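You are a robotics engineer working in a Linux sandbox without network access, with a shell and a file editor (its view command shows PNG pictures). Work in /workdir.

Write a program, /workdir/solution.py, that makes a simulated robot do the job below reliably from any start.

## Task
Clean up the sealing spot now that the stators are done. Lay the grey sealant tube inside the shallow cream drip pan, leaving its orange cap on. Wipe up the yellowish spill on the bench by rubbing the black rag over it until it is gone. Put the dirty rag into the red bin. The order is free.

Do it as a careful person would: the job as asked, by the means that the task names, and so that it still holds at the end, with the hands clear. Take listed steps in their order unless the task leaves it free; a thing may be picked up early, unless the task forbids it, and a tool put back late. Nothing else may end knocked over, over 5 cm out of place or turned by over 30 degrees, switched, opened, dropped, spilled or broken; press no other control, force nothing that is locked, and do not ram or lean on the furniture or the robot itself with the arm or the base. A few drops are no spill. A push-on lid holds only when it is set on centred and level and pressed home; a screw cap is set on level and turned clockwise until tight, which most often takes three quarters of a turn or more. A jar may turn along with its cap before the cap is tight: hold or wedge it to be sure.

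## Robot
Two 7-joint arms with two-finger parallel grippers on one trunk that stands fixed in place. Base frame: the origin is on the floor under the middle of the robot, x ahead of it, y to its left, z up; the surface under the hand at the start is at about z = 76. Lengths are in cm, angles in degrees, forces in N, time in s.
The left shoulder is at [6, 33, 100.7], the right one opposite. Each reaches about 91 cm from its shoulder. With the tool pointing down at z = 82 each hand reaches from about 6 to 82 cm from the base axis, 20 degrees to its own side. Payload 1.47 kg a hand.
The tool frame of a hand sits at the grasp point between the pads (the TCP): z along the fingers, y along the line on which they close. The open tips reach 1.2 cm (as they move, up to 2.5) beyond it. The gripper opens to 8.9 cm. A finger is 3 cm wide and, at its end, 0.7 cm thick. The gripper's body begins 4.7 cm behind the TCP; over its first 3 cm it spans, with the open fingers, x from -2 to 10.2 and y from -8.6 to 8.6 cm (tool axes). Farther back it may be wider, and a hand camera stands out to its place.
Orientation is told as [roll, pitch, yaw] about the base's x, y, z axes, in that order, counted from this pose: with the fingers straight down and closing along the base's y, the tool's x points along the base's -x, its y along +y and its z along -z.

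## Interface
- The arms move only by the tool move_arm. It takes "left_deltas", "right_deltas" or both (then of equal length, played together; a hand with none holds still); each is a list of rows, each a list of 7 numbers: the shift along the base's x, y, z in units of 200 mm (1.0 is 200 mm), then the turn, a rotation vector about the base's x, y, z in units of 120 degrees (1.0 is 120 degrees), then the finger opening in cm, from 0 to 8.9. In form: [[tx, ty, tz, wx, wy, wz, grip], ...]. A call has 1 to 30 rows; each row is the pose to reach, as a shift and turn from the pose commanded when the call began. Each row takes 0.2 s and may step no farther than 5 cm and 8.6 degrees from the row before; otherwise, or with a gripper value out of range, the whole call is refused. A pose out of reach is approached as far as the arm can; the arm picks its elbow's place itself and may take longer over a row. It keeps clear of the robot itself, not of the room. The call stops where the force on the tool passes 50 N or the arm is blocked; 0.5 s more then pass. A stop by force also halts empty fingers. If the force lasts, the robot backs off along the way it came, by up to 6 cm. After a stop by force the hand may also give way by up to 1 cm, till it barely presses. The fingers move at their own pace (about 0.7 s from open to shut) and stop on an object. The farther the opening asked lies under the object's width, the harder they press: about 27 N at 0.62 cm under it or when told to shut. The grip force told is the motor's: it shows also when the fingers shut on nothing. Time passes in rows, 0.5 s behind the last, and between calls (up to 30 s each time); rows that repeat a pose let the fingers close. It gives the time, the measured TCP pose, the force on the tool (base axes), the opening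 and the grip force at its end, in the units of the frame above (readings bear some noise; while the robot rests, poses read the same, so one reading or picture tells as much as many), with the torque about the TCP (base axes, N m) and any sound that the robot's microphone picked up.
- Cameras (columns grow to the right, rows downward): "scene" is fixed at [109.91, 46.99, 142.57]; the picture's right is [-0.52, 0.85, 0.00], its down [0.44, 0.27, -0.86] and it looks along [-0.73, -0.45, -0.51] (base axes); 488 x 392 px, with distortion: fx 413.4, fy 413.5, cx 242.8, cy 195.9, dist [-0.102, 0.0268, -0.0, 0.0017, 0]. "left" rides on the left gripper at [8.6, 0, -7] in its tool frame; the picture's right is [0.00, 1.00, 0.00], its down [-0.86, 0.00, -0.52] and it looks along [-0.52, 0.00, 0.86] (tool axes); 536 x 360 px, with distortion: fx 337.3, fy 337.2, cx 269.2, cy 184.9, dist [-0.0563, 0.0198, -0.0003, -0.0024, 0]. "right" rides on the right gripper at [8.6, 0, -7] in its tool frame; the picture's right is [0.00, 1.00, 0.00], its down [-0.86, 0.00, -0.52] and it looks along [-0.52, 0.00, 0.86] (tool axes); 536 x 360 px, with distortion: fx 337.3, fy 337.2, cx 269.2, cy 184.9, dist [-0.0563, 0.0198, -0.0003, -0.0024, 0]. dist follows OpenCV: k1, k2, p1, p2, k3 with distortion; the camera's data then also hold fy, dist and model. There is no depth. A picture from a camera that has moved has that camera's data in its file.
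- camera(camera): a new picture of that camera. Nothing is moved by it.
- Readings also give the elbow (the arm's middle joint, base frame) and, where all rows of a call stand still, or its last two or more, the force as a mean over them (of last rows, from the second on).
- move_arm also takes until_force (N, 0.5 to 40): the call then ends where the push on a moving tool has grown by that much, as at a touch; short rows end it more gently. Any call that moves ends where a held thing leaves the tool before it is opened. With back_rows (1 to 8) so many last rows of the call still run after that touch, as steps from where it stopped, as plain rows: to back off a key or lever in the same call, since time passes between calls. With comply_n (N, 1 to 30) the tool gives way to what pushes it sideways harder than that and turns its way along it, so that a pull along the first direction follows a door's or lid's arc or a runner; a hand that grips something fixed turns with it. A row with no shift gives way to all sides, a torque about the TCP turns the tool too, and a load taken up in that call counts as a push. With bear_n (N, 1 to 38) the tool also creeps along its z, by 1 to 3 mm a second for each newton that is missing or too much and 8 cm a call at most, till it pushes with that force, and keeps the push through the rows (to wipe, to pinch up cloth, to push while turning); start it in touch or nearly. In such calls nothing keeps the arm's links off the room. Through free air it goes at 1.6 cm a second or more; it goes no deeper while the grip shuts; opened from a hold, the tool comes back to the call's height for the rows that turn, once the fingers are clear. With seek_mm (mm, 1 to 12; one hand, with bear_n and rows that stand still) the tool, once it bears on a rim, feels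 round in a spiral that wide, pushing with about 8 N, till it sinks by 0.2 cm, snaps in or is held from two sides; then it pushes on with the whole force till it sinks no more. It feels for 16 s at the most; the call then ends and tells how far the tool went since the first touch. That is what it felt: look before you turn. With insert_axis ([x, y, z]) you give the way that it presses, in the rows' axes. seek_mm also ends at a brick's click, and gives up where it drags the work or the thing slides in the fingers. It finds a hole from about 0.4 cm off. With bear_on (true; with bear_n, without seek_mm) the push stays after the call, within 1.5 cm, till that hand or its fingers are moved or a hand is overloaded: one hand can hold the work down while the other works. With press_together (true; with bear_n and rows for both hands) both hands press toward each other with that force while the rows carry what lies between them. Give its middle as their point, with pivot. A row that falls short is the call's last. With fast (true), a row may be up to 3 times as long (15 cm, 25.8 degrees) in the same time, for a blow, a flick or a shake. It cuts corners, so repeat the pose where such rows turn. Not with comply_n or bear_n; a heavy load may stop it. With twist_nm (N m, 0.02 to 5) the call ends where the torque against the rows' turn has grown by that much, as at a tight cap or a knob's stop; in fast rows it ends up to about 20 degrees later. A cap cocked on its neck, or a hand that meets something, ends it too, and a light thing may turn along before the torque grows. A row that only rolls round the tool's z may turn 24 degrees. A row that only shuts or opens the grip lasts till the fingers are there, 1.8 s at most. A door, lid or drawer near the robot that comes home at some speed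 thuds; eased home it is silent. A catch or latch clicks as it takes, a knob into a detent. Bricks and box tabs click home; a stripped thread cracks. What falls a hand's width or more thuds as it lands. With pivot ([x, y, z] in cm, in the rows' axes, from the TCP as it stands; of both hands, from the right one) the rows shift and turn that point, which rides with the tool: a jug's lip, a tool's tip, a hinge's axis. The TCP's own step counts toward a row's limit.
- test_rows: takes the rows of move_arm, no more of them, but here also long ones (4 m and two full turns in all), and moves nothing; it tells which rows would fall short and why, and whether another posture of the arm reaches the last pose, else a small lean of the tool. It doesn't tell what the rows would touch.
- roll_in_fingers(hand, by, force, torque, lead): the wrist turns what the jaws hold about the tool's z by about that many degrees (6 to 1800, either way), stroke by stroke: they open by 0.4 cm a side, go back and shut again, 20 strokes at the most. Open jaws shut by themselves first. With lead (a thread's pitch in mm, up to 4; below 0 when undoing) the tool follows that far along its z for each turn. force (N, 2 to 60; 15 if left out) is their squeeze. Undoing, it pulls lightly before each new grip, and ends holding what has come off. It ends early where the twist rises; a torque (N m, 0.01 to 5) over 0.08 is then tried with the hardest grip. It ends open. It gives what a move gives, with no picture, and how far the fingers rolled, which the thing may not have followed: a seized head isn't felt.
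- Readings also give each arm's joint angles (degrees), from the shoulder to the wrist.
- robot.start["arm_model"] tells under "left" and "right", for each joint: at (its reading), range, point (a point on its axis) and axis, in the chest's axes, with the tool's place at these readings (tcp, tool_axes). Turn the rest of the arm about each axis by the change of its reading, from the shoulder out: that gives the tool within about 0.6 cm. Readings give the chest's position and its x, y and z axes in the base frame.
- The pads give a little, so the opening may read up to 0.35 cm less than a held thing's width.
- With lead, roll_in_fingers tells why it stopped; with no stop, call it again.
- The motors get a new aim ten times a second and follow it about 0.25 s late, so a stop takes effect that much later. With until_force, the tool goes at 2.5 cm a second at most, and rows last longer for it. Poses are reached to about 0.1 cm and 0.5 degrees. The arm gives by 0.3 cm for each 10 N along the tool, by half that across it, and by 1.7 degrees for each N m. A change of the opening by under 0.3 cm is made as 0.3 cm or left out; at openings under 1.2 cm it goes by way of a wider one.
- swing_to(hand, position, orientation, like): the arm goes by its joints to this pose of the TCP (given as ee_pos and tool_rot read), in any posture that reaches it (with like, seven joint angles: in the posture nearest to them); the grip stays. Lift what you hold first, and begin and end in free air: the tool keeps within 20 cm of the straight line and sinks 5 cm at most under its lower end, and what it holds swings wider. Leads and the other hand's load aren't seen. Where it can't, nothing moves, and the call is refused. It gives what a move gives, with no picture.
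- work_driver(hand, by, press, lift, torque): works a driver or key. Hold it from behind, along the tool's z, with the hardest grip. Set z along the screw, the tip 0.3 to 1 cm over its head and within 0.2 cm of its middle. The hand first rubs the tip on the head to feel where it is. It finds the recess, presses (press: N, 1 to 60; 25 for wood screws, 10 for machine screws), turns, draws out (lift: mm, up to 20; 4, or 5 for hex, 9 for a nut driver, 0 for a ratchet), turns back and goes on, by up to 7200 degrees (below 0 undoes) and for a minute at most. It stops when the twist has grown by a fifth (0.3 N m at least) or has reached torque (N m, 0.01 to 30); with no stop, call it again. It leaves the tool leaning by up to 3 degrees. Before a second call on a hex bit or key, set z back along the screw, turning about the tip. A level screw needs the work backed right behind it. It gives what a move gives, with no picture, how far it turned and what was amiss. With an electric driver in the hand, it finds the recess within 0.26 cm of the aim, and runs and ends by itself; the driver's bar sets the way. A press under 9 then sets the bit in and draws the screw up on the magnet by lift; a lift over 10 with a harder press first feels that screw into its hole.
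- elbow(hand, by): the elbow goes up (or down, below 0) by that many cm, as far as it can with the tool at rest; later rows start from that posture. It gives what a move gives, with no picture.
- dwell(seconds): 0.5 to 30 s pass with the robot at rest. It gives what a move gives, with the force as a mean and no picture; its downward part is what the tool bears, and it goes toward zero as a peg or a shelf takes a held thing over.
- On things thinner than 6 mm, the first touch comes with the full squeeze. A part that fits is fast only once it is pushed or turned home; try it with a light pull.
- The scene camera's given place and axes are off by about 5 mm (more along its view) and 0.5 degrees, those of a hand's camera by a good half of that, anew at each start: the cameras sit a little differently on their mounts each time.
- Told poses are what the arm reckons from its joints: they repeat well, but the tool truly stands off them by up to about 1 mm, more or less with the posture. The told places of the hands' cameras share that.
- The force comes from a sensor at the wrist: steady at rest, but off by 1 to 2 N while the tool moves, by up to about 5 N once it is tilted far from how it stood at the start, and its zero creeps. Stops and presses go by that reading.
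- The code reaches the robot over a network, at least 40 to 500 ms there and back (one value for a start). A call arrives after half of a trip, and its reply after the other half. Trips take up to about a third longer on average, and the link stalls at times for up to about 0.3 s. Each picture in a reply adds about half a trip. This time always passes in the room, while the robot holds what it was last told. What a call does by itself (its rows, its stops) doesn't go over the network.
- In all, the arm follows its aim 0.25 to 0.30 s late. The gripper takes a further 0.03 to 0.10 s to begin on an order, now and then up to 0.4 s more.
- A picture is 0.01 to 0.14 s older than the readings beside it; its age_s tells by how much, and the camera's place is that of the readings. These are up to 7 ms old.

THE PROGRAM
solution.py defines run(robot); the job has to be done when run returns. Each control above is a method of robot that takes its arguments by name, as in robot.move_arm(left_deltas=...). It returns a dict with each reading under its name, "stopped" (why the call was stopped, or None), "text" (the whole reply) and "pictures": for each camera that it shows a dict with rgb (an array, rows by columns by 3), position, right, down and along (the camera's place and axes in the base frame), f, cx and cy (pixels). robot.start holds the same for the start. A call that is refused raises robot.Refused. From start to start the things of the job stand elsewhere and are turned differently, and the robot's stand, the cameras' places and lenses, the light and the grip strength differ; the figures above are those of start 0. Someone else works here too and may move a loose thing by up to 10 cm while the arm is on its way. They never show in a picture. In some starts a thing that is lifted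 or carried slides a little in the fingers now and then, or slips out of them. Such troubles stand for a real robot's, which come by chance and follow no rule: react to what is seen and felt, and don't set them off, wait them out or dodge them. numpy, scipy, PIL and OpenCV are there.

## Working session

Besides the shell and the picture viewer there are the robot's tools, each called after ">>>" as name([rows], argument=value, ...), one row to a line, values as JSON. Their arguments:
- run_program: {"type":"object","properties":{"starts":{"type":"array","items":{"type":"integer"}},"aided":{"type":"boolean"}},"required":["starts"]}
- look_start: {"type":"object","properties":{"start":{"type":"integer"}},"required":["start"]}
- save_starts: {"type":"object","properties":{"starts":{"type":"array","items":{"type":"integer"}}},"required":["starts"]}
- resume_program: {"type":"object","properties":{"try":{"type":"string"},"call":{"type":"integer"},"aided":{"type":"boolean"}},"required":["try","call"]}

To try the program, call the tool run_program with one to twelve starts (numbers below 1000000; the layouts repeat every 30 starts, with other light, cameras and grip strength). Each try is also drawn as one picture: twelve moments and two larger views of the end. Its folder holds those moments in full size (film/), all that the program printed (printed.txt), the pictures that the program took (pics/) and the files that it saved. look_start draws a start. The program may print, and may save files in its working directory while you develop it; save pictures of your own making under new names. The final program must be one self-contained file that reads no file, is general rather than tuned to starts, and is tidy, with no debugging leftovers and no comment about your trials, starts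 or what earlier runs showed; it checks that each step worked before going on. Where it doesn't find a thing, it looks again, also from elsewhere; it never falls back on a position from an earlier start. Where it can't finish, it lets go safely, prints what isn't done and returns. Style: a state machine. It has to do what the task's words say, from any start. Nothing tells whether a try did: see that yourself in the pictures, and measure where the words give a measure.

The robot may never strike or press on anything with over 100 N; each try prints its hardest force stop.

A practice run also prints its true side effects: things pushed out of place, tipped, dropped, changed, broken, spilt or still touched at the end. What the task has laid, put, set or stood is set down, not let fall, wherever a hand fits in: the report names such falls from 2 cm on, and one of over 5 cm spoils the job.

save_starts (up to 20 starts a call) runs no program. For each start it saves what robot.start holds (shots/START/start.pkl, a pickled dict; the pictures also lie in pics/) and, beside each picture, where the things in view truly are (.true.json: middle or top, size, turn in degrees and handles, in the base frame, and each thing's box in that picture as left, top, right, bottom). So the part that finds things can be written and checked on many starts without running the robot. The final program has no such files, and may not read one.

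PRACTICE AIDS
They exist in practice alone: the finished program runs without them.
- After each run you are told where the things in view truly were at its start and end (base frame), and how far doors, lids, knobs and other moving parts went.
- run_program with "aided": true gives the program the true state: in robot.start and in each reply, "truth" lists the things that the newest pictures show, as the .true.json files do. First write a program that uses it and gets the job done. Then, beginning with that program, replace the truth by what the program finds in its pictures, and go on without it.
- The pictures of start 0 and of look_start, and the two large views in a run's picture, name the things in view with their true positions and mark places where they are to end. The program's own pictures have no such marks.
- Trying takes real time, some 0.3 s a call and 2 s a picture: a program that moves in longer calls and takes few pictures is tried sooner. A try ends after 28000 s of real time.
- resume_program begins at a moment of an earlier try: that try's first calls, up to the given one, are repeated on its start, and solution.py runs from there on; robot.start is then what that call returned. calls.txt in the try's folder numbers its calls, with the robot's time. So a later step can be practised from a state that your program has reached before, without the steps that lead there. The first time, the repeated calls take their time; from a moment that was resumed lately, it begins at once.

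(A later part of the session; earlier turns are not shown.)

>>> run_program(starts=[1,2,3,4,5,6,7,8,9,10,11,13], aided=true)

```text
start 1: the program ran to its end; ended at 40 s after 33 calls; force stops 0; side effects: none; picture: runs/007_start1/film.png
truly, at the start (base frame, cm): sealant tube middle [49.3, -18.0, 77.2], turned 0.0 degrees; drip pan middle [67.7, -9.0, 76.8], turned -89.0 degrees; rag middle [50.0, 1.9, 76.9], its own corners [[42.1, 3.0, 76.1], [43.3, -6.1, 76.6], [58.6, 2.8, 77.0], [56.6, 8.3, 76.0]], 59% lying open; reject bin middle [47.1, 24.8, 79.7], turned 85.0 degrees; test button middle [66.0, 22.0, 81.4], slid to -0.0 (shut 0.0, open 0.4); nozzle cap middle [56.1, -18.0, 77.8], turned 0.0 degrees; sealed stator middle [49.0, -45.3, 80.2], turned 157.0 degrees
truly, at the end (base frame, cm): sealant tube middle [67.4, -8.7, 77.5], turned -45.0 degrees; drip pan middle [67.7, -9.0, 76.8], turned -89.0 degrees; rag middle [50.0, 1.9, 76.9], its own corners [[42.1, 3.0, 76.1], [43.3, -6.1, 76.6], [58.6, 2.8, 77.0], [56.6, 8.3, 76.0]], 59% lying open; reject bin middle [48.4, 30.4, 79.7], turned 85.0 degrees; test button middle [66.0, 22.0, 81.4], slid to -0.0 (shut 0.0, open 0.4); tester power switch middle [70.8, 27.0, 82.2], turned to -0.0 degrees (shut 0.0, open 50.0); tester lid middle [69.2, 36.5, 84.7], turned to -0.0 degrees (shut 0.0, open 95.0); contact pad middle [69.5, 36.5, 83.7], slid to -0.0 (shut 0.0, open 0.3); insulation tester middle [73.0, 31.0, 82.7], turned -90.0 degrees; tool drawer middle [59.3, 43.0, 66.4], slid to 0.0 (shut 0.0, open 30.0); grooved block middle [70.0, 8.0, 76.5], turned -90.0 degrees; pad of batch slips middle [47.5, 54.0, 76.4], turned -86.0 degrees; rubber stamp middle [46.0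, 69.0, 79.9], turned -86.0 degrees; marker pen middle [62.0, 53.5, 76.9], turned -8.0 degrees; ink pad middle [63.5, 66.5, 76.8], turned -90.0 degrees
truly, parts that move: test button slides from 0 (shut) to 4 (open) mm: -0 at the start, -0 to -0 on the way, -0 at the end; solvent spray trigger turns from 0 (shut) to 20 (open) degrees: -0 at the start, -0 to -0 on the way, -0 at the end; tester power switch turns from 0 (shut) to 50 (open) degrees: -0 at the start, -0 to -0 on the way, -0 at the end; tester lid turns from 0 (shut) to 95 (open) degrees: -0 at the start, -0 to -0 on the way, -0 at the end; contact pad slides from 0 (shut) to 3 (open) mm: -0 at the start, -0 to -0 on the way, -0 at the end; tool drawer slides from 0 (shut) to 300 (open) mm: 0 at the start, 0 to 0 on the way, 0 at the end
0.0, -0.2] T [0.0, 0.05, 0.0] open 5.99 ff 0.1 stop None pics []
low right 2 {} t 9.3 pos [50.75, -18.03, 82.46] rot [0.0, 0.0, 0.0] F [0.0, -0.1, -0.1] T [0.0, -0.01, 0.0] open 5.99 ff 0.0 stop None pics []
down right 6 {'until_force': 4} t 11.8 pos [50.77, -17.96, 78.83] rot [0.1, -0.1, -0.1] F [0.2, 0.1, 0.1] T [-0.02, 0.02, 0.0] open 5.99 ff 0.1 stop None pics []
close right 1 {} t 13.2 pos [50.76, -17.95, 78.87] rot [0.1, -0.1, 0.0] F [0.3, 0.1, 0.1] T [-0.02, 0.02, 0.0] open 2.73 ff 28.1 stop None pics []
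lift right 3 {} t 14.5 pos [50.84, -17.96, 82.93] rot [0.1, -0.1, 0.0] F [0.0, 0.1, -0.8] T [-0.02, -0.03, -0.01] open 2.73 ff 27.7 stop None pics []
   CHANGE lift sealant tube [49.3, -18.0, 77.2] 7.0 -> [49.3, -18.0, 81.2] 7.0
carry right 8 {} t 17.5 pos [68.79, -10.06, 82.97] rot [0.3, 0.0, -45.2] F [0.2, -0.1, -0.4] T [0.0, -0.01, 0.0] open 2.73 ff 27.7 stop None pics []
   CHANGE carry sealant tube [49.3, -18.0, 81.2] 7.0 -> [67.7, -9.0, 81.3] -35.0
lay right 10 {'until_force': 3} t 20.6 pos [68.68, -10.05, 79.38] rot [0.2, 0.0, -45.1] F [-0.3, 0.0, -0.6] T [-0.02, -0.06, 0.0] open 2.73 ff 27.3 stop stopped in row 9 (right hand): the force on the tool changed by as much as was asked; the commanded pose now lies on the row's line, as far along as the tool got pics []
   CHANGE lay sealant tube [67.7, -9.0, 81.3] -36.0 -> [67.4, -8.7, 77.6] -41.0
open right 1 {} t 22.0 pos [68.69, -10.05, 79.43] rot [0.2, 0.0, -45.1] F [-0.1, 0.0, 0.1] T [0.0, -0.02, 0.0] open 4.97 ff 0.0 stop None pics []
look pan right 8 {} t 24.4 pos [60.71, -9.01, 102.09] rot [-0.1, -0.1, 0.1] F [0.2, 0.4, -0.2] T [-0.06, 0.01, 0.0] open 8.88 ff 0.0 stop None pics []
look spill right 6 {} t 27.5 pos [57.98, -29.49, 93.92] rot [-0.1, -0.1, 0.1] F [0.0, 0.1, -0.2] T [-0.01, 0.0, 0.0] open 8.88 ff 0.0 stop None pics []
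look rag right 9 {} t 30.3 pos [45.07, 1.9, 100.05] rot [-0.2, -0.1, 0.0] F [0.4, 0.1, -0.4] T [-0.01, 0.06, 0.0] open 8.88 ff 0.0 stop None pics []
low rag right 5 {} t 32.4 pos [50.0, 1.92, 82.98] rot [0.3, 0.1, 19.7] F [-0.1, 0.0, 0.1] T [0.0, -0.01, 0.0] open 6.97 ff 0.1 stop None pics []
over bin right 17 {} t 37.7 pos [47.08, 24.68, 93.0] rot [5.2, 7.2, -89.2] F [0.2, -0.1, -0.1] T [0.01, 0.03, 0.01] open 3.97 ff 0.0 stop None pics []
low bin right 2 {} t 39.7 pos [47.17, 24.8, 87.04] rot [5.2, 7.2, -89.2] F [0.3, 0.2, 0.2] T [-0.02, 0.03, 0.0] open 3.97 ff 0.1 stop None pics []
   CHANGE low bin reject bin [47.1, 24.8, 79.7] 85.0 -> [48.4, 30.4, 79.7] 85.0

start 2: the program ran to its end; ended at 44 s after 33 calls; force stops 0; side effects: none; picture: runs/007_start2/film.png
truly, at the start (base frame, cm): sealant tube middle [49.3, -18.0, 77.2], turned 0.0 degrees; drip pan middle [67.7, -9.0, 76.8], turned -89.0 degrees; rag middle [50.0, 1.9, 76.9], its own corners [[42.1, 3.0, 76.1], [43.3, -6.1, 76.6], [58.6, 2.8, 77.0], [56.6, 8.3, 76.0]], 59% lying open; reject bin middle [47.9, 28.3, 79.7], turned -91.0 degrees; sealed stator middle [49.0, -45.3, 80.2], turned 157.0 degrees; nozzle cap middle [56.1, -18.0, 77.8], turned 0.0 degrees; bare stator middle [48.8, -45.6, 77.4], turned -109.0 degrees; bare stator middle [60.0, -45.4, 80.2], turned -90.0 degrees; test button middle [66.0, 22.0, 81.4], slid to -0.0 (shut 0.0, open 0.4); bare stator middle [59.8, -45.6, 77.4], turned -58.0 degrees
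truly, at the end (base frame, cm): sealant tube middle [67.6, -8.8, 77.5], turned -45.0 degrees; drip pan middle [67.7, -9.0, 76.8], turned -89.0 degrees; rag middle [50.0, 1.9, 76.9], its own corners [[42.1, 3.0, 76.1], [43.3, -6.1, 76.6], [58.6, 2.8, 77.0], [56.6, 8.3, 76.0]], 59% lying open; reject bin middle [47.9, 28.3, 79.7], turned -91.0 degrees; test button middle [66.0, 22.0, 81.4], slid to -0.0 (shut 0.0, open 0.4); grooved block middle [70.0, 8.0, 76.5], turned -90.0 degrees; tester power switch middle [70.8, 27.0, 82.2], turned to -0.0 degrees (shut 0.0, open 50.0); tester lid middle [69.2, 36.5, 84.7], turned to -0.0 degrees (shut 0.0, open 95.0); contact pad middle [69.5, 36.5, 83.7], slid to -0.0 (shut 0.0, open 0.3); rubber stamp middle [46.0, 69.0, 79.9], turned -86.0 degrees; insulation tester middle [73.0, 31.0, 82.7], turned -90.0 degrees; pad of batch slips middle [47.5, 54.0, 76.4], turned -86.0 degrees; nozzle cap middle [72.4, -13.7, 78.1], turned -45.0 degrees; solvent spray trigger middle [90.0, 12.1, 98.5], turned to -0.0 degrees (shut 0.0, open 20.0); tool drawer middle [59.3, 43.0, 66.4], slid to 0.0 (shut 0.0, open 30.0); solvent spray middle [90.5, 8.5, 89.5], turned -82.0 degrees
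truly, parts that move: test button slides from 0 (shut) to 4 (open) mm: -0 at the start, -0 to -0 on the way, -0 at the end; solvent spray trigger turns from 0 (shut) to 20 (open) degrees: -0 at the start, -0 to -0 on the way, -0 at the end; tester power switch turns from 0 (shut) to 50 (open) degrees: -0 at the start, -0 to -0 on the way, -0 at the end; tester lid turns from 0 (shut) to 95 (open) degrees: -0 at the start, -0 to -0 on the way, -0 at the end; contact pad slides from 0 (shut) to 3 (open) mm: -0 at the start, -0 to -0 on the way, -0 at the end; tool drawer slides from 0 (shut) to 300 (open) mm: 0 at the start, 0 to 0 on the way, 0 at the end
} t 9.1 pos [50.82, -18.06, 88.04] rot [0.0, 0.1, -0.1] F [0.2, -0.3, 0.3] T [0.04, 0.02, 0.01] open 6.01 ff 0.1 stop None pics []
low right 2 {} t 10.9 pos [50.77, -17.87, 82.39] rot [0.0, 0.0, 0.0] F [0.1, -0.2, 0.0] T [0.01, 0.03, 0.02] open 6.01 ff 0.0 stop None pics []
down right 6 {'until_force': 4} t 13.5 pos [50.85, -18.08, 78.94] rot [0.0, 0.0, 0.0] F [0.0, 0.1, -0.1] T [0.0, 0.0, 0.02] open 6.01 ff 0.1 stop None pics []
close right 1 {} t 15.0 pos [50.84, -18.08, 78.94] rot [0.0, 0.0, 0.0] F [-0.1, -0.1, -0.1] T [0.0, -0.01, 0.03] open 2.72 ff 22.3 stop None pics []
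lift right 3 {} t 16.4 pos [50.81, -18.14, 82.94] rot [0.0, 0.0, 0.0] F [0.0, -0.1, -0.7] T [0.02, -0.02, 0.02] open 2.72 ff 22.5 stop None pics []
   CHANGE lift sealant tube [49.3, -18.1, 77.2] -5.0 -> [49.2, -18.1, 81.2] -5.0
carry right 8 {} t 20.3 pos [68.75, -9.96, 83.02] rot [0.1, -0.3, -45.2] F [-0.2, 0.2, -0.6] T [-0.03, -0.04, 0.01] open 2.72 ff 27.6 stop None pics []
   CHANGE carry sealant tube [49.3, -18.1, 81.2] -5.0 -> [67.5, -8.7, 81.2] -46.0
lay right 11 {'until_force': 3} t 23.9 pos [68.8, -10.08, 79.43] rot [0.1, -0.4, -45.2] F [-0.3, 0.2, -0.3] T [-0.05, -0.03, 0.01] open 2.72 ff 27.2 stop stopped in row 10 (right hand): the force on the tool changed by as much as was asked; the commanded pose now lies on the row's line, as far along as the tool got pics []
   CHANGE lay sealant tube [67.5, -8.7, 81.2] -46.0 -> [67.5, -8.8, 77.6] -46.0
open right 1 {} t 25.2 pos [68.81, -10.09, 79.48] rot [0.1, -0.4, -45.2] F [-0.2, 0.3, 0.1] T [-0.05, -0.03, 0.0] open 5.01 ff 0.1 stop None pics []
look pan right 8 {} t 27.6 pos [60.65, -9.03, 101.9] rot [-0.2, 0.3, 0.3] F [-0.1, -0.4, 0.0] T [0.05, 0.0, 0.02] open 8.88 ff 0.1 stop None pics []
look spill right 6 {} t 31.0 pos [58.04, -29.45, 94.12] rot [0.2, -0.2, -0.1] F [0.1, -0.2, -0.2] T [0.03, 0.03, 0.0] open 8.88 ff 0.1 stop None pics []
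look rag right 9 {} t 34.9 pos [45.02, 1.78, 99.98] rot [0.1, 0.2, -0.1] F [0.3, 0.4, -0.1] T [-0.06, 0.04, 0.02] open 8.88 ff 0.0 stop None pics []
low rag right 5 {} t 37.1 pos [50.01, 2.0, 83.02] rot [-0.2, 0.4, 20.3] F [-0.3, 0.3, 0.1] T [-0.03, -0.04, 0.01] open 6.99 ff 0.0 stop None pics []
over bin right 17 {} t 40.2 pos [49.21, 12.69, 93.07] rot [7.5, 3.0, -25.2] F [0.1, 0.8, -0.4] T [-0.07, 0.0, 0.03] open 3.96 ff 0.0 stop None pics []
low bin right 5 {} t 43.4 pos [49.25, 12.69, 92.97] rot [7.3, 2.9, -25.6] F [0.0, 0.0, -0.1] T [0.0, -0.01, 0.01] open 3.96 ff 0.1 stop None pics []

start 3: the program ran to its end; ended at 42 s after 33 calls; force stops 0; side effects: none; picture: runs/007_start3/film.png
truly, at the start (base frame, cm): sealant tube middle [44.3, -18.0, 77.2], turned 0.0 degrees; drip pan middle [62.8, -9.0, 76.8], turned -88.0 degrees; rag middle [45.0, 1.9, 76.9], its own corners [[37.1, 3.0, 76.1], [38.3, -6.1, 76.6], [53.6, 2.8, 77.0], [51.6, 8.3, 76.0]], 59% lying open; reject bin middle [43.8, 22.5, 79.7], turned -95.0 degrees; sealed stator middle [44.0, -45.2, 80.2], turned 157.0 degrees; bare stator middle [55.0, -45.4, 80.2], turned -90.0 degrees; bare stator middle [43.8, -45.6, 77.4], turned -109.0 degrees; nozzle cap middle [51.1, -18.0, 77.8], turned 0.0 degrees; bare stator middle [54.8, -45.6, 77.4], turned -58.0 degrees; bare stator middle [66.0, -45.5, 80.2], turned 160.0 degrees; sealed stator middle [44.0, -57.5, 80.2], turned -62.0 degrees; bare stator middle [65.8, -45.5, 77.4], turned -7.0 degrees; sealed stator middle [54.9, -57.4, 80.2], turned -28.0 degrees; bare stator middle [43.8, -57.6, 77.4], turned 28.0 degrees; upper stator tray middle [60.4, -57.4, 80.5], turned -90.0 degrees; bare stator middle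 [54.8, -57.6, 77.4], turned 79.0 degrees
truly, at the end (base frame, cm): sealant tube middle [51.6, -14.2, 78.5], turned -1.0 degrees; drip pan middle [62.8, -9.0, 76.8], turned -89.0 degrees; rag middle [45.0, 1.9, 76.9], its own corners [[37.1, 3.0, 76.1], [38.3, -6.1, 76.6], [53.6, 2.8, 77.0], [51.6, 8.3, 76.0]], 59% lying open; reject bin middle [43.8, 22.5, 79.7], turned -95.0 degrees; test button middle [61.0, 22.0, 81.4], slid to -0.0 (shut 0.0, open 0.4); grooved block middle [65.0, 8.0, 76.5], turned -90.0 degrees; nozzle cap middle [57.8, -16.8, 80.3], turned -1.0 degrees; tester power switch middle [65.8, 27.0, 82.2], turned to -0.0 degrees (shut 0.0, open 50.0); rubber stamp middle [41.0, 69.0, 79.9], turned -86.0 degrees; pad of batch slips middle [42.5, 54.0, 76.4], turned -86.0 degrees; tester lid middle [64.2, 36.5, 84.7], turned to -0.0 degrees (shut 0.0, open 95.0); contact pad middle [64.5, 36.5, 83.7], slid to -0.0 (shut 0.0, open 0.3); insulation tester middle [68.0, 31.0, 82.7], turned -90.0 degrees; ink pad middle [58.5, 66.5, 76.8], turned -90.0 degrees; marker pen middle [57.0, 53.5, 76.9], turned -8.0 degrees; solvent spray trigger middle [85.0, 12.1, 98.5], turned to -0.0 degrees (shut 0.0, open 20.0)
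truly, parts that move: solvent spray trigger turns from 0 (shut) to 20 (open) degrees: -0 at the start, -0 to -0 on the way, -0 at the end; test button slides from 0 (shut) to 4 (open) mm: -0 at the start, -0 to -0 on the way, -0 at the end; tester power switch turns from 0 (shut) to 50 (open) degrees: -0 at the start, -0 to -0 on the way, -0 at the end; tester lid turns from 0 (shut) to 95 (open) degrees: -0 at the start, -0 to -0 on the way, -0 at the end; contact pad slides from 0 (shut) to 3 (open) mm: -0 at the start, -0 to -0 on the way, -0 at the end
F [-0.2, -0.1, -0.1] T [0.01, -0.02, 0.0] open 6.01 ff 0.2 stop None pics []
hover right 3 {} t 9.1 pos [45.78, -17.99, 88.09] rot [0.0, 0.2, 0.1] F [0.3, 0.2, 0.4] T [-0.02, 0.03, 0.0] open 6.01 ff 0.1 stop None pics []
low right 2 {} t 10.9 pos [45.82, -17.99, 82.47] rot [0.1, 0.1, 0.1] F [-0.1, 0.1, 0.1] T [-0.01, -0.04, 0.0] open 6.01 ff 0.0 stop None pics []
down right 6 {'until_force': 4} t 13.8 pos [45.88, -18.05, 78.91] rot [0.1, 0.0, 0.1] F [0.4, 0.0, 0.3] T [0.0, 0.06, 0.0] open 6.01 ff 0.1 stop None pics []
close right 1 {} t 15.2 pos [45.88, -18.07, 78.91] rot [0.1, 0.0, 0.1] F [0.2, -0.1, 0.3] T [-0.01, 0.02, 0.0] open 2.72 ff 23.1 stop None pics []
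lift right 3 {} t 16.8 pos [45.77, -18.05, 82.88] rot [0.1, 0.0, 0.1] F [0.1, 0.1, -0.8] T [-0.02, 0.0, 0.0] open 2.72 ff 23.0 stop None pics []
   CHANGE lift sealant tube [44.3, -18.1, 77.2] -2.0 -> [44.2, -18.1, 81.1] -2.0
carry right 8 {} t 19.5 pos [53.9, -14.49, 82.92] rot [0.1, 0.4, -20.1] F [-0.3, -0.1, -0.8] T [0.02, -0.07, 0.0] open 2.72 ff 23.0 stop None pics []
   CHANGE carry sealant tube [44.2, -18.1, 81.1] -2.0 -> [52.4, -14.0, 81.2] -22.0
lay right 24 {'until_force': 3} t 22.1 pos [54.8, -14.16, 82.5] rot [0.1, 0.1, -19.5] F [0.1, 0.2, -0.5] T [-0.04, 0.0, 0.01] open 2.72 ff 23.1 stop None pics []
   CHANGE lay sealant tube [52.4, -13.9, 81.2] -21.0 -> [53.3, -13.7, 80.8] -22.0
open right 1 {} t 23.8 pos [54.79, -14.18, 82.51] rot [0.0, 0.1, -19.5] F [0.0, 0.1, 0.2] T [-0.02, -0.01, 0.01] open 5.0 ff 0.0 stop None pics []
   CHANGE open sealant tube [53.3, -13.7, 80.8] -22.0 -> [51.6, -14.2, 78.5] -1.0
look pan right 6 {} t 25.9 pos [55.75, -9.04, 102.03] rot [0.1, -0.3, -0.1] F [0.1, 0.2, -0.2] T [-0.03, 0.01, -0.01] open 8.88 ff 0.1 stop None pics []
look spill right 6 {} t 28.5 pos [53.05, -29.57, 93.95] rot [0.3, 0.2, 0.0] F [0.3, 0.2, -0.1] T [-0.03, 0.04, 0.01] open 8.88 ff 0.2 stop None pics []
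look rag right 9 {} t 32.6 pos [40.0, 1.95, 100.0] rot [-0.2, 0.2, 0.2] F [-0.3, 0.4, 0.0] T [-0.07, -0.04, 0.01] open 8.88 ff 0.0 stop None pics []
low rag right 5 {} t 35.8 pos [44.93, 1.89, 82.99] rot [0.1, -0.2, 19.7] F [0.1, 0.2, 0.2] T [-0.03, 0.01, 0.01] open 7.0 ff 0.1 stop None pics []
over bin right 17 {} t 38.5 pos [44.89, 4.69, 93.07] rot [-0.1, -0.1, 5.0] F [-0.1, 0.1, 0.1] T [-0.02, -0.01, 0.0] open 4.0 ff 0.0 stop None pics []
low bin right 5 {} t 41.1 pos [44.84, 4.77, 92.97] rot [-0.1, -0.1, 5.0] F [0.1, 0.3, 0.4] T [-0.04, 0.01, 0.0] open 4.0 ff 0.1 stop None pics []

start 4: the program ran to its end; ended at 47 s after 33 calls; force stops 0; side effects: none; picture: runs/007_start4/film.png
truly, at the start (base frame, cm): sealant tube middle [44.3, -18.0, 77.2], turned 0.0 degrees; drip pan middle [62.7, -9.0, 76.8], turned -89.0 degrees; rag middle [45.0, 1.9, 76.9], its own corners [[37.1, 3.0, 76.1], [38.3, -6.1, 76.6], [53.6, 2.8, 77.0], [51.6, 8.3, 76.0]], 59% lying open; reject bin middle [45.0, 23.3, 79.7], turned 88.0 degrees; nozzle cap middle [51.1, -18.0, 77.8], turned 0.0 degrees; test button middle [61.0, 22.0, 81.4], slid to -0.0 (shut 0.0, open 0.4); sealed stator middle [44.0, -45.3, 80.2], turned 157.0 degrees
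truly, at the end (base frame, cm): sealant tube middle [62.6, -8.9, 77.5], turned -45.0 degrees; drip pan middle [62.7, -9.0, 76.8], turned -89.0 degrees; rag middle [45.0, 1.9, 76.9], its own corners [[37.1, 3.0, 76.1], [38.3, -6.1, 76.6], [53.6, 2.8, 77.0], [51.6, 8.3, 76.0]], 59% lying open; reject bin middle [45.0, 23.3, 79.7], turned 88.0 degrees; test button middle [61.0, 22.0, 81.4], slid to -0.0 (shut 0.0, open 0.4); tester power switch middle [65.8, 27.0, 82.2], turned to -0.0 degrees (shut 0.0, open 50.0); tester lid middle [64.2, 36.5, 84.7], turned to -0.0 degrees (shut 0.0, open 95.0); contact pad middle [64.5, 36.5, 83.7], slid to -0.0 (shut 0.0, open 0.3); grooved block middle [65.0, 8.0, 76.5], turned -90.0 degrees; insulation tester middle [68.0, 31.0, 82.7], turned -90.0 degrees; tool drawer middle [54.3, 43.0, 66.4], slid to 0.0 (shut 0.0, open 30.0); rubber stamp middle [41.0, 69.0, 79.9], turned -86.0 degrees; pad of batch slips middle [42.5, 54.0, 76.4], turned -86.0 degrees; marker pen middle [57.0, 53.5, 76.9], turned -8.0 degrees; ink pad middle [58.5, 66.5, 76.8], turned -90.0 degrees; solvent spray middle [85.5, 8.5, 89.5], turned -82.0 degrees
truly, parts that move: test button slides from 0 (shut) to 4 (open) mm: -0 at the start, -0 to -0 on the way, -0 at the end; tester power switch turns from 0 (shut) to 50 (open) degrees: -0 at the start, -0 to -0 on the way, -0 at the end; tester lid turns from 0 (shut) to 95 (open) degrees: -0 at the start, -0 to -0 on the way, -0 at the end; contact pad slides from 0 (shut) to 3 (open) mm: -0 at the start, -0 to -0 on the way, -0 at the end; tool drawer slides from 0 (shut) to 300 (open) mm: 0 at the start, 0 to 0 on the way, 0 at the end
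r right 3 {} t 9.3 pos [45.88, -17.92, 88.04] rot [-0.1, 0.1, 0.1] F [0.4, 0.2, 0.3] T [-0.03, 0.04, 0.0] open 6.01 ff 0.1 stop None pics []
low right 2 {} t 11.1 pos [45.75, -18.1, 82.51] rot [0.0, 0.1, 0.1] F [-0.1, -0.1, 0.1] T [0.02, -0.01, 0.0] open 6.01 ff 0.0 stop None pics []
down right 7 {'until_force': 4} t 13.8 pos [45.74, -17.93, 78.83] rot [0.0, 0.0, 0.2] F [0.0, -0.1, 0.3] T [0.03, -0.01, 0.0] open 6.01 ff 0.1 stop None pics []
close right 1 {} t 15.7 pos [45.75, -17.96, 78.86] rot [0.0, 0.0, 0.1] F [-0.1, -0.2, 0.3] T [0.02, -0.01, 0.0] open 2.73 ff 23.8 stop None pics []
lift right 3 {} t 17.1 pos [45.83, -17.88, 82.86] rot [0.0, 0.0, 0.1] F [-0.1, 0.4, -0.7] T [-0.05, -0.03, 0.0] open 2.73 ff 22.9 stop None pics []
   CHANGE lift sealant tube [44.3, -18.1, 77.2] -5.0 -> [44.3, -18.0, 81.1] -5.0
carry right 8 {} t 20.7 pos [63.73, -10.15, 82.97] rot [0.0, -0.2, -45.1] F [0.2, 0.0, -0.6] T [-0.01, 0.0, 0.0] open 2.73 ff 22.5 stop None pics []
   CHANGE carry sealant tube [44.3, -18.0, 81.1] -5.0 -> [62.5, -9.0, 81.2] -47.0
lay right 10 {'until_force': 3} t 24.4 pos [63.71, -10.01, 79.42] rot [0.1, -0.2, -45.1] F [-0.1, 0.1, 0.2] T [-0.02, -0.01, 0.0] open 2.73 ff 22.8 stop stopped in row 9 (right hand): the force on the tool changed by as much as was asked; the commanded pose now lies on the row's line, as far along as the tool got pics []
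   CHANGE lay sealant tube [62.6, -9.0, 81.2] -46.0 -> [62.5, -8.9, 77.6] -46.0
open right 1 {} t 25.8 pos [63.71, -10.01, 79.42] rot [0.1, -0.2, -45.1] F [-0.1, 0.1, 0.3] T [-0.02, -0.01, 0.0] open 4.99 ff 0.0 stop None pics []
look pan right 8 {} t 28.4 pos [55.75, -9.08, 102.04] rot [0.0, 0.1, -0.1] F [0.1, -0.1, 0.3] T [0.01, 0.01, -0.01] open 8.89 ff 0.1 stop None pics []
look spill right 6 {} t 33.1 pos [52.97, -29.61, 93.97] rot [0.0, 0.1, -0.2] F [-0.1, -0.2, 0.2] T [0.02, -0.01, 0.0] open 8.89 ff 0.0 stop None pics []
look rag right 9 {} t 36.3 pos [40.06, 1.89, 99.98] rot [-0.2, 0.1, 0.0] F [0.7, -0.2, 0.0] T [0.03, 0.07, 0.0] open 8.89 ff 0.0 stop None pics []
low rag right 5 {} t 38.8 pos [44.9, 1.98, 82.95] rot [0.2, -0.1, 20.1] F [0.0, -0.2, 0.2] T [0.03, -0.01, -0.01] open 6.99 ff 0.1 stop None pics []
over bin right 17 {} t 43.5 pos [45.01, 23.23, 93.0] rot [1.6, 2.5, -90.1] F [0.0, -0.3, 0.3] T [0.05, 0.0, 0.0] open 4.0 ff 0.0 stop None pics []
low bin right 2 {} t 46.3 pos [45.02, 23.34, 87.13] rot [1.9, 2.8, -89.9] F [0.2, -0.1, 0.1] T [0.02, 0.02, 0.0] open 4.0 ff 0.1 stop None pics []

start 5: the program ran to its end; ended at 47 s after 33 calls; force stops 0; side effects: none; picture: runs/007_start5/film.png
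truly, at the start (base frame, cm): sealant tube middle [44.3, -13.0, 77.2], turned 0.0 degrees; drip pan middle [62.8, -4.0, 76.8], turned -88.0 degrees; rag middle [45.0, 6.9, 76.9], its own corners [[37.1, 8.0, 76.1], [38.3, -1.1, 76.6], [53.6, 7.8, 77.0], [51.6, 13.3, 76.0]], 59% lying open; reject bin middle [42.0, 28.5, 79.7], turned 98.0 degrees; nozzle cap middle [51.1, -13.0, 77.8], turned 0.0 degrees; sealed stator middle [44.0, -40.2, 80.2], turned 157.0 degrees; test button middle [61.0, 27.0, 81.4], slid to -0.0 (shut 0.0, open 0.4); bare stator middle [43.8, -40.6, 77.4], turned -109.0 degrees; bare stator middle [55.0, -40.4, 80.2], turned -90.0 degrees; grooved block middle [65.0, 13.0, 76.5], turned -90.0 degrees
truly, at the end (base frame, cm): sealant tube middle [62.8, -4.0, 77.5], turned -45.0 degrees; drip pan middle [62.8, -4.0, 76.8], turned -89.0 degrees; rag middle [45.0, 6.9, 76.9], its own corners [[37.1, 8.0, 76.1], [38.3, -1.1, 76.6], [53.6, 7.8, 77.0], [51.6, 13.3, 76.0]], 59% lying open; reject bin middle [42.0, 28.5, 79.7], turned 98.0 degrees; test button middle [61.0, 27.0, 81.4], slid to -0.0 (shut 0.0, open 0.4); tester power switch middle [65.8, 32.0, 82.2], turned to -0.0 degrees (shut 0.0, open 50.0); tester lid middle [64.2, 41.5, 84.7], turned to -0.0 degrees (shut 0.0, open 95.0); contact pad middle [64.5, 41.5, 83.7], slid to -0.0 (shut 0.0, open 0.3); grooved block middle [65.0, 13.0, 76.5], turned -90.0 degrees; insulation tester middle [68.0, 36.0, 82.7], turned -90.0 degrees; pad of batch slips middle [42.5, 59.0, 76.4], turned -86.0 degrees; rubber stamp middle [41.0, 74.0, 79.9], turned -86.0 degrees; marker pen middle [57.0, 58.5, 76.9], turned -8.0 degrees; ink pad middle [58.5, 71.5, 76.8], turned -90.0 degrees
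truly, parts that move: test button slides from 0 (shut) to 4 (open) mm: -0 at the start, -0 to -0 on the way, -0 at the end; tester lid turns from 0 (shut) to 95 (open) degrees: -0 at the start, -0 to -0 on the way, -0 at the end; contact pad slides from 0 (shut) to 3 (open) mm: -0 at the start, -0 to -0 on the way, -0 at the end; tester power switch turns from 0 (shut) to 50 (open) degrees: -0 at the start, -0 to -0 on the way, -0 at the end
er right 3 {} t 9.1 pos [45.9, -13.0, 88.05] rot [0.0, 0.1, 0.0] F [0.1, 0.0, -0.3] T [0.0, 0.01, 0.0] open 5.98 ff 0.1 stop None pics []
low right 2 {} t 11.0 pos [45.73, -12.98, 82.45] rot [0.0, 0.0, 0.0] F [-0.1, 0.0, -0.4] T [0.01, -0.02, 0.0] open 5.98 ff 0.1 stop None pics []
down right 6 {'until_force': 4} t 13.9 pos [45.77, -12.97, 78.88] rot [0.0, 0.0, 0.0] F [0.0, 0.0, -0.3] T [0.0, -0.01, 0.0] open 5.98 ff 0.1 stop None pics []
close right 1 {} t 15.5 pos [45.77, -12.97, 78.9] rot [0.1, 0.0, 0.0] F [-0.2, 0.1, -0.2] T [0.01, -0.02, 0.0] open 2.72 ff 23.3 stop None pics []
lift right 3 {} t 17.1 pos [45.7, -13.01, 82.84] rot [0.0, 0.0, 0.0] F [-0.1, 0.1, -0.8] T [-0.01, -0.01, 0.0] open 2.72 ff 22.9 stop None pics []
   CHANGE lift sealant tube [44.3, -13.0, 77.2] 6.0 -> [44.2, -13.0, 81.1] 6.0
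carry right 8 {} t 20.9 pos [63.97, -5.02, 82.99] rot [0.1, -0.5, -44.9] F [0.3, 0.0, -0.8] T [0.0, 0.01, -0.01] open 2.72 ff 23.4 stop None pics []
   CHANGE carry sealant tube [44.3, -13.0, 81.2] 6.0 -> [62.9, -4.0, 81.2] -39.0
lay right 10 {'until_force': 3} t 24.8 pos [63.81, -5.05, 79.31] rot [0.2, -0.5, -44.9] F [-0.1, -0.1, -0.1] T [0.01, 0.01, 0.0] open 2.72 ff 23.3 stop stopped in row 10 (right hand): the force on the tool changed by as much as was asked; the commanded pose now lies on the row's line, as far along as the tool got pics []
   CHANGE lay sealant tube [62.9, -4.0, 81.3] -38.0 -> [62.8, -4.0, 77.6] -37.0
open right 1 {} t 26.4 pos [63.81, -5.05, 79.31] rot [0.2, -0.5, -44.9] F [0.0, 0.0, -0.2] T [0.01, -0.01, -0.01] open 5.0 ff 0.2 stop None pics []
look pan right 8 {} t 28.9 pos [55.8, -4.03, 101.97] rot [0.1, 0.4, 0.2] F [-0.1, 0.0, -0.5] T [0.02, 0.0, -0.01] open 8.87 ff 0.1 stop None pics []
look spill right 6 {} t 31.5 pos [53.03, -24.57, 93.99] rot [0.2, 0.1, -0.2] F [-0.2, 0.0, -0.5] T [0.0, -0.02, 0.0] open 8.87 ff 0.0 stop None pics []
look rag right 9 {} t 34.9 pos [40.07, 6.81, 100.06] rot [-0.6, -0.2, -0.1] F [0.4, 0.2, -0.3] T [-0.04, 0.03, 0.0] open 8.87 ff 0.1 stop None pics []
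low rag right 5 {} t 37.7 pos [44.9, 6.93, 82.99] rot [0.2, -0.1, 19.8] F [0.3, 0.1, -0.6] T [-0.02, 0.04, 0.0] open 7.0 ff 0.0 stop None pics []
over bin right 17 {} t 42.5 pos [42.07, 28.48, 93.01] rot [4.9, 8.7, -89.6] F [-0.2, 0.3, 0.0] T [-0.03, -0.02, -0.02] open 4.01 ff 0.1 stop None pics []
low bin right 2 {} t 45.9 pos [41.99, 28.52, 87.02] rot [5.0, 8.4, -89.4] F [0.1, -0.1, -0.1] T [0.02, 0.02, -0.01] open 4.01 ff 0.1 stop None pics []

start 6: the program ran to its end; ended at 39 s after 33 calls; force stops 0; side effects: none; picture: runs/007_start6/film.png
truly, at the start (base frame, cm): sealant tube middle [49.3, -18.0, 77.2], turned 0.0 degrees; drip pan middle [67.7, -9.0, 76.8], turned -89.0 degrees; rag middle [50.0, 1.9, 76.9], its own corners [[42.1, 3.0, 76.1], [43.3, -6.1, 76.6], [58.6, 2.8, 77.0], [56.6, 8.3, 76.0]], 59% lying open; reject bin middle [50.4, 30.0, 79.7], turned -88.0 degrees; nozzle cap middle [56.1, -18.0, 77.8], turned 0.0 degrees; sealed stator middle [49.0, -45.3, 80.2], turned 157.0 degrees; bare stator middle [48.8, -45.6, 77.4], turned -109.0 degrees; bare stator middle [60.0, -45.4, 80.2], turned -90.0 degrees; bare stator middle [59.8, -45.6, 77.4], turned -58.0 degrees; sealed stator middle [49.0, -57.5, 80.2], turned -62.0 degrees; test button middle [66.0, 22.0, 81.4], slid to -0.0 (shut 0.0, open 0.4)
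truly, at the end (base frame, cm): sealant tube middle [67.7, -9.0, 77.5], turned -45.0 degrees; drip pan middle [67.7, -9.0, 76.8], turned -89.0 degrees; rag middle [50.0, 1.9, 76.9], its own corners [[42.1, 3.0, 76.1], [43.3, -6.1, 76.6], [58.6, 2.8, 77.0], [56.6, 8.3, 76.0]], 59% lying open; reject bin middle [50.4, 30.0, 79.7], turned -88.0 degrees; test button middle [66.0, 22.0, 81.4], slid to -0.0 (shut 0.0, open 0.4); tester lid middle [69.2, 36.5, 84.7], turned to -0.0 degrees (shut 0.0, open 95.0); contact pad middle [69.5, 36.5, 83.7], slid to -0.0 (shut 0.0, open 0.3); tester power switch middle [70.8, 27.0, 82.2], turned to -0.0 degrees (shut 0.0, open 50.0); tool drawer middle [59.3, 43.0, 66.4], slid to 0.0 (shut 0.0, open 30.0); insulation tester middle [73.0, 31.0, 82.7], turned -90.0 degrees; pad of batch slips middle [47.5, 54.0, 76.4], turned -86.0 degrees; marker pen middle [62.0, 53.5, 76.9], turned -8.0 degrees; grooved block middle [70.0, 8.0, 76.5], turned -90.0 degrees; rubber stamp middle [46.0, 69.0, 79.9], turned -86.0 degrees; ink pad middle [63.5, 66.5, 76.8], turned -90.0 degrees; insulation tester cord middle [83.3, 57.0, 76.9]
truly, parts that move: test button slides from 0 (shut) to 4 (open) mm: -0 at the start, -0 to -0 on the way, -0 at the end; solvent spray trigger turns from 0 (shut) to 20 (open) degrees: -0 at the start, -0 to -0 on the way, -0 at the end; tester power switch turns from 0 (shut) to 50 (open) degrees: -0 at the start, -0 to -0 on the way, -0 at the end; tester lid turns from 0 (shut) to 95 (open) degrees: -0 at the start, -0 to -0 on the way, -0 at the end; contact pad slides from 0 (shut) to 3 (open) mm: -0 at the start, -0 to -0 on the way, -0 at the end; tool drawer slides from 0 (shut) to 300 (open) mm: 0 at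 the start, 0 to 0 on the way, 0 at the end
} t 7.8 pos [50.9, -17.78, 87.98] rot [-0.2, 0.2, 0.2] F [0.1, 0.7, -0.2] T [-0.07, 0.01, -0.01] open 6.0 ff 0.0 stop None pics []
low right 2 {} t 9.2 pos [50.75, -18.12, 82.49] rot [-0.1, 0.1, 0.1] F [-0.1, 0.0, 0.3] T [0.0, 0.0, 0.01] open 6.0 ff 0.1 stop None pics []
down right 6 {'until_force': 4} t 11.6 pos [50.8, -18.0, 78.95] rot [0.0, 0.0, 0.0] F [0.0, 0.1, 0.2] T [-0.01, 0.0, -0.01] open 6.0 ff 0.2 stop None pics []
close right 1 {} t 12.9 pos [50.81, -18.03, 78.96] rot [0.0, 0.0, 0.0] F [0.0, -0.1, 0.2] T [0.0, 0.0, 0.0] open 2.72 ff 24.1 stop None pics []
lift right 3 {} t 14.2 pos [50.83, -18.03, 82.95] rot [0.0, 0.0, 0.0] F [-0.2, -0.2, -0.7] T [0.05, -0.02, -0.01] open 2.72 ff 24.4 stop None pics []
   CHANGE lift sealant tube [49.3, -18.0, 77.2] -4.0 -> [49.3, -18.1, 81.2] -4.0
carry right 8 {} t 17.1 pos [68.73, -10.09, 82.96] rot [0.3, 0.1, -45.1] F [-0.4, -0.1, -0.8] T [0.01, -0.04, 0.0] open 2.72 ff 24.1 stop None pics []
   CHANGE carry sealant tube [49.3, -18.1, 81.1] -4.0 -> [67.6, -9.0, 81.2] -47.0
lay right 10 {'until_force': 3} t 20.2 pos [68.81, -10.04, 79.3] rot [0.2, 0.1, -45.1] F [0.4, -0.2, 0.7] T [0.03, -0.02, -0.01] open 2.72 ff 23.9 stop stopped in row 9 (right hand): the force on the tool changed by as much as was asked; the commanded pose now lies on the row's line, as far along as the tool got pics []
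   CHANGE lay sealant tube [67.7, -9.0, 81.2] -48.0 -> [67.7, -9.0, 77.5] -48.0
open right 1 {} t 21.3 pos [68.8, -10.04, 79.29] rot [0.2, 0.1, -45.1] F [-0.1, 0.1, 0.2] T [-0.01, -0.03, -0.01] open 5.0 ff 0.1 stop None pics []
look pan right 8 {} t 23.8 pos [60.64, -9.01, 102.07] rot [0.0, -0.3, 0.0] F [-0.2, -0.3, -0.1] T [0.05, -0.01, -0.01] open 8.87 ff 0.0 stop None pics []
look spill right 6 {} t 26.7 pos [58.02, -29.47, 93.94] rot [-0.1, 0.1, 0.1] F [-0.1, 0.0, 0.2] T [0.01, -0.01, -0.01] open 8.87 ff 0.2 stop None pics []
look rag right 9 {} t 30.3 pos [45.06, 1.69, 99.94] rot [-0.1, 0.2, 0.1] F [-0.3, 0.1, 0.2] T [0.0, -0.04, 0.0] open 8.87 ff 0.0 stop None pics []
low rag right 5 {} t 32.3 pos [50.0, 1.9, 83.05] rot [0.0, -0.1, 19.9] F [-0.1, -0.1, 0.5] T [0.02, -0.03, -0.01] open 6.99 ff 0.1 stop None pics []
over bin right 17 {} t 36.8 pos [50.37, 30.03, 93.03] rot [13.8, 19.0, -87.7] F [-0.1, 0.1, 0.2] T [0.0, -0.02, -0.01] open 4.01 ff 0.1 stop None pics []
low bin right 2 {} t 38.6 pos [50.38, 29.97, 87.06] rot [13.9, 19.0, -87.6] F [-0.4, -0.2, 0.4] T [0.03, -0.03, -0.01] open 4.01 ff 0.1 stop None pics []

start 7: the program ran to its end; ended at 34 s after 33 calls; force stops 0; side effects: none; picture: runs/007_start7/film.png
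truly, at the start (base frame, cm): sealant tube middle [39.3, -23.0, 77.2], turned 0.0 degrees; drip pan middle [57.7, -14.0, 76.8], turned -89.0 degrees; rag middle [40.0, -3.1, 76.9], its own corners [[32.1, -2.0, 76.1], [33.3, -11.1, 76.6], [48.6, -2.2, 77.0], [46.6, 3.3, 76.0]], 59% lying open; reject bin middle [38.7, 27.3, 79.7], turned -105.0 degrees; test button middle [56.0, 17.0, 81.4], slid to -0.0 (shut 0.0, open 0.4); nozzle cap middle [46.1, -23.0, 77.8], turned 0.0 degrees; sealed stator middle [39.0, -50.2, 80.2], turned 157.0 degrees; grooved block middle [60.0, 3.0, 76.5], turned -90.0 degrees; tester power switch middle [60.8, 22.0, 82.2], turned to -0.0 degrees (shut 0.0, open 50.0); bare stator middle [38.8, -50.6, 77.4], turned -109.0 degrees; bare stator middle [50.0, -50.4, 80.2], turned -90.0 degrees; tester lid middle [59.2, 31.5, 84.7], turned to -0.0 degrees (shut 0.0, open 95.0); bare stator middle [49.8, -50.6, 77.4], turned -58.0 degrees; solvent spray trigger middle [80.0, 7.1, 98.5], turned to -0.0 degrees (shut 0.0, open 20.0); contact pad middle [59.5, 31.5, 83.7], slid to -0.0 (shut 0.0, open 0.3); insulation tester middle [63.0, 26.0, 82.7], turned -90.0 degrees
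truly, at the end (base frame, cm): sealant tube middle [57.7, -14.1, 77.5], turned -45.0 degrees; drip pan middle [57.7, -14.0, 76.8], turned -89.0 degrees; rag middle [40.0, -3.1, 76.9], its own corners [[32.1, -2.0, 76.1], [33.3, -11.1, 76.6], [48.6, -2.2, 77.0], [46.6, 3.3, 76.0]], 59% lying open; reject bin middle [38.7, 27.3, 79.7], turned -105.0 degrees; test button middle [56.0, 17.0, 81.4], slid to -0.0 (shut 0.0, open 0.4); tester lid middle [59.2, 31.5, 84.7], turned to -0.0 degrees (shut 0.0, open 95.0); contact pad middle [59.5, 31.5, 83.7], slid to -0.0 (shut 0.0, open 0.3); tester power switch middle [60.8, 22.0, 82.2], turned to -0.0 degrees (shut 0.0, open 50.0); pad of batch slips middle [37.5, 49.0, 76.4], turned -86.0 degrees; marker pen middle [52.0, 48.5, 76.9], turned -8.0 degrees; insulation tester middle [63.0, 26.0, 82.7], turned -90.0 degrees; rubber stamp middle [36.0, 64.0, 79.9], turned -86.0 degrees; grooved block middle [60.0, 3.0, 76.5], turned -90.0 degrees; ink pad middle [53.5, 61.5, 76.8], turned -90.0 degrees; insulation tester cord middle [73.3, 52.0, 76.9]
truly, parts that move: test button slides from 0 (shut) to 4 (open) mm: -0 at the start, -0 to -0 on the way, -0 at the end; tester power switch turns from 0 (shut) to 50 (open) degrees: -0 at the start, -0 to -0 on the way, -0 at the end; tester lid turns from 0 (shut) to 95 (open) degrees: -0 at the start, -0 to -0 on the way, -0 at the end; solvent spray trigger turns from 0 (shut) to 20 (open) degrees: -0 at the start, -0 to -0 on the way, -0 at the end; contact pad slides from 0 (shut) to 3 (open) mm: -0 at the start, -0 to -0 on the way, -0 at the end
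ght 3 {} t 7.6 pos [40.88, -22.96, 88.06] rot [-0.1, 0.0, 0.0] F [0.4, 0.4, 0.2] T [-0.05, 0.04, 0.0] open 6.0 ff 0.1 stop None pics []
low right 2 {} t 8.8 pos [40.77, -23.07, 82.55] rot [0.1, -0.2, 0.0] F [0.3, 0.0, 0.5] T [0.02, 0.03, 0.0] open 6.0 ff 0.1 stop None pics []
down right 7 {'until_force': 4} t 11.0 pos [40.81, -23.01, 78.87] rot [0.1, -0.2, 0.0] F [0.0, 0.1, 0.2] T [-0.01, -0.01, 0.0] open 6.0 ff 0.1 stop None pics []
close right 1 {} t 12.2 pos [40.81, -23.0, 78.88] rot [0.1, -0.3, 0.0] F [0.1, 0.2, 0.4] T [-0.02, 0.0, 0.0] open 2.73 ff 19.9 stop None pics []
lift right 3 {} t 13.4 pos [40.71, -22.91, 82.83] rot [0.3, -0.1, 0.1] F [-0.1, 0.0, -1.2] T [0.01, -0.03, 0.0] open 2.73 ff 19.7 stop None pics []
   CHANGE lift sealant tube [39.3, -23.0, 77.2] 6.0 -> [39.2, -22.9, 81.2] 8.0
carry right 8 {} t 15.8 pos [58.84, -15.04, 83.01] rot [0.0, -0.1, -45.0] F [-0.1, -0.1, -0.6] T [0.02, -0.03, 0.01] open 2.73 ff 19.9 stop None pics []
   CHANGE carry sealant tube [39.2, -22.9, 81.1] 8.0 -> [57.7, -14.0, 81.3] -42.0
lay right 11 {'until_force': 3} t 18.7 pos [58.81, -15.12, 79.29] rot [0.1, -0.1, -44.9] F [-0.3, -0.3, 0.5] T [0.03, -0.07, 0.0] open 2.73 ff 20.1 stop stopped in row 10 (right hand): the force on the tool changed by as much as was asked; the commanded pose now lies on the row's line, as far along as the tool got pics []
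   CHANGE lay sealant tube [57.7, -14.0, 81.3] -41.0 -> [57.7, -14.1, 77.5] -41.0
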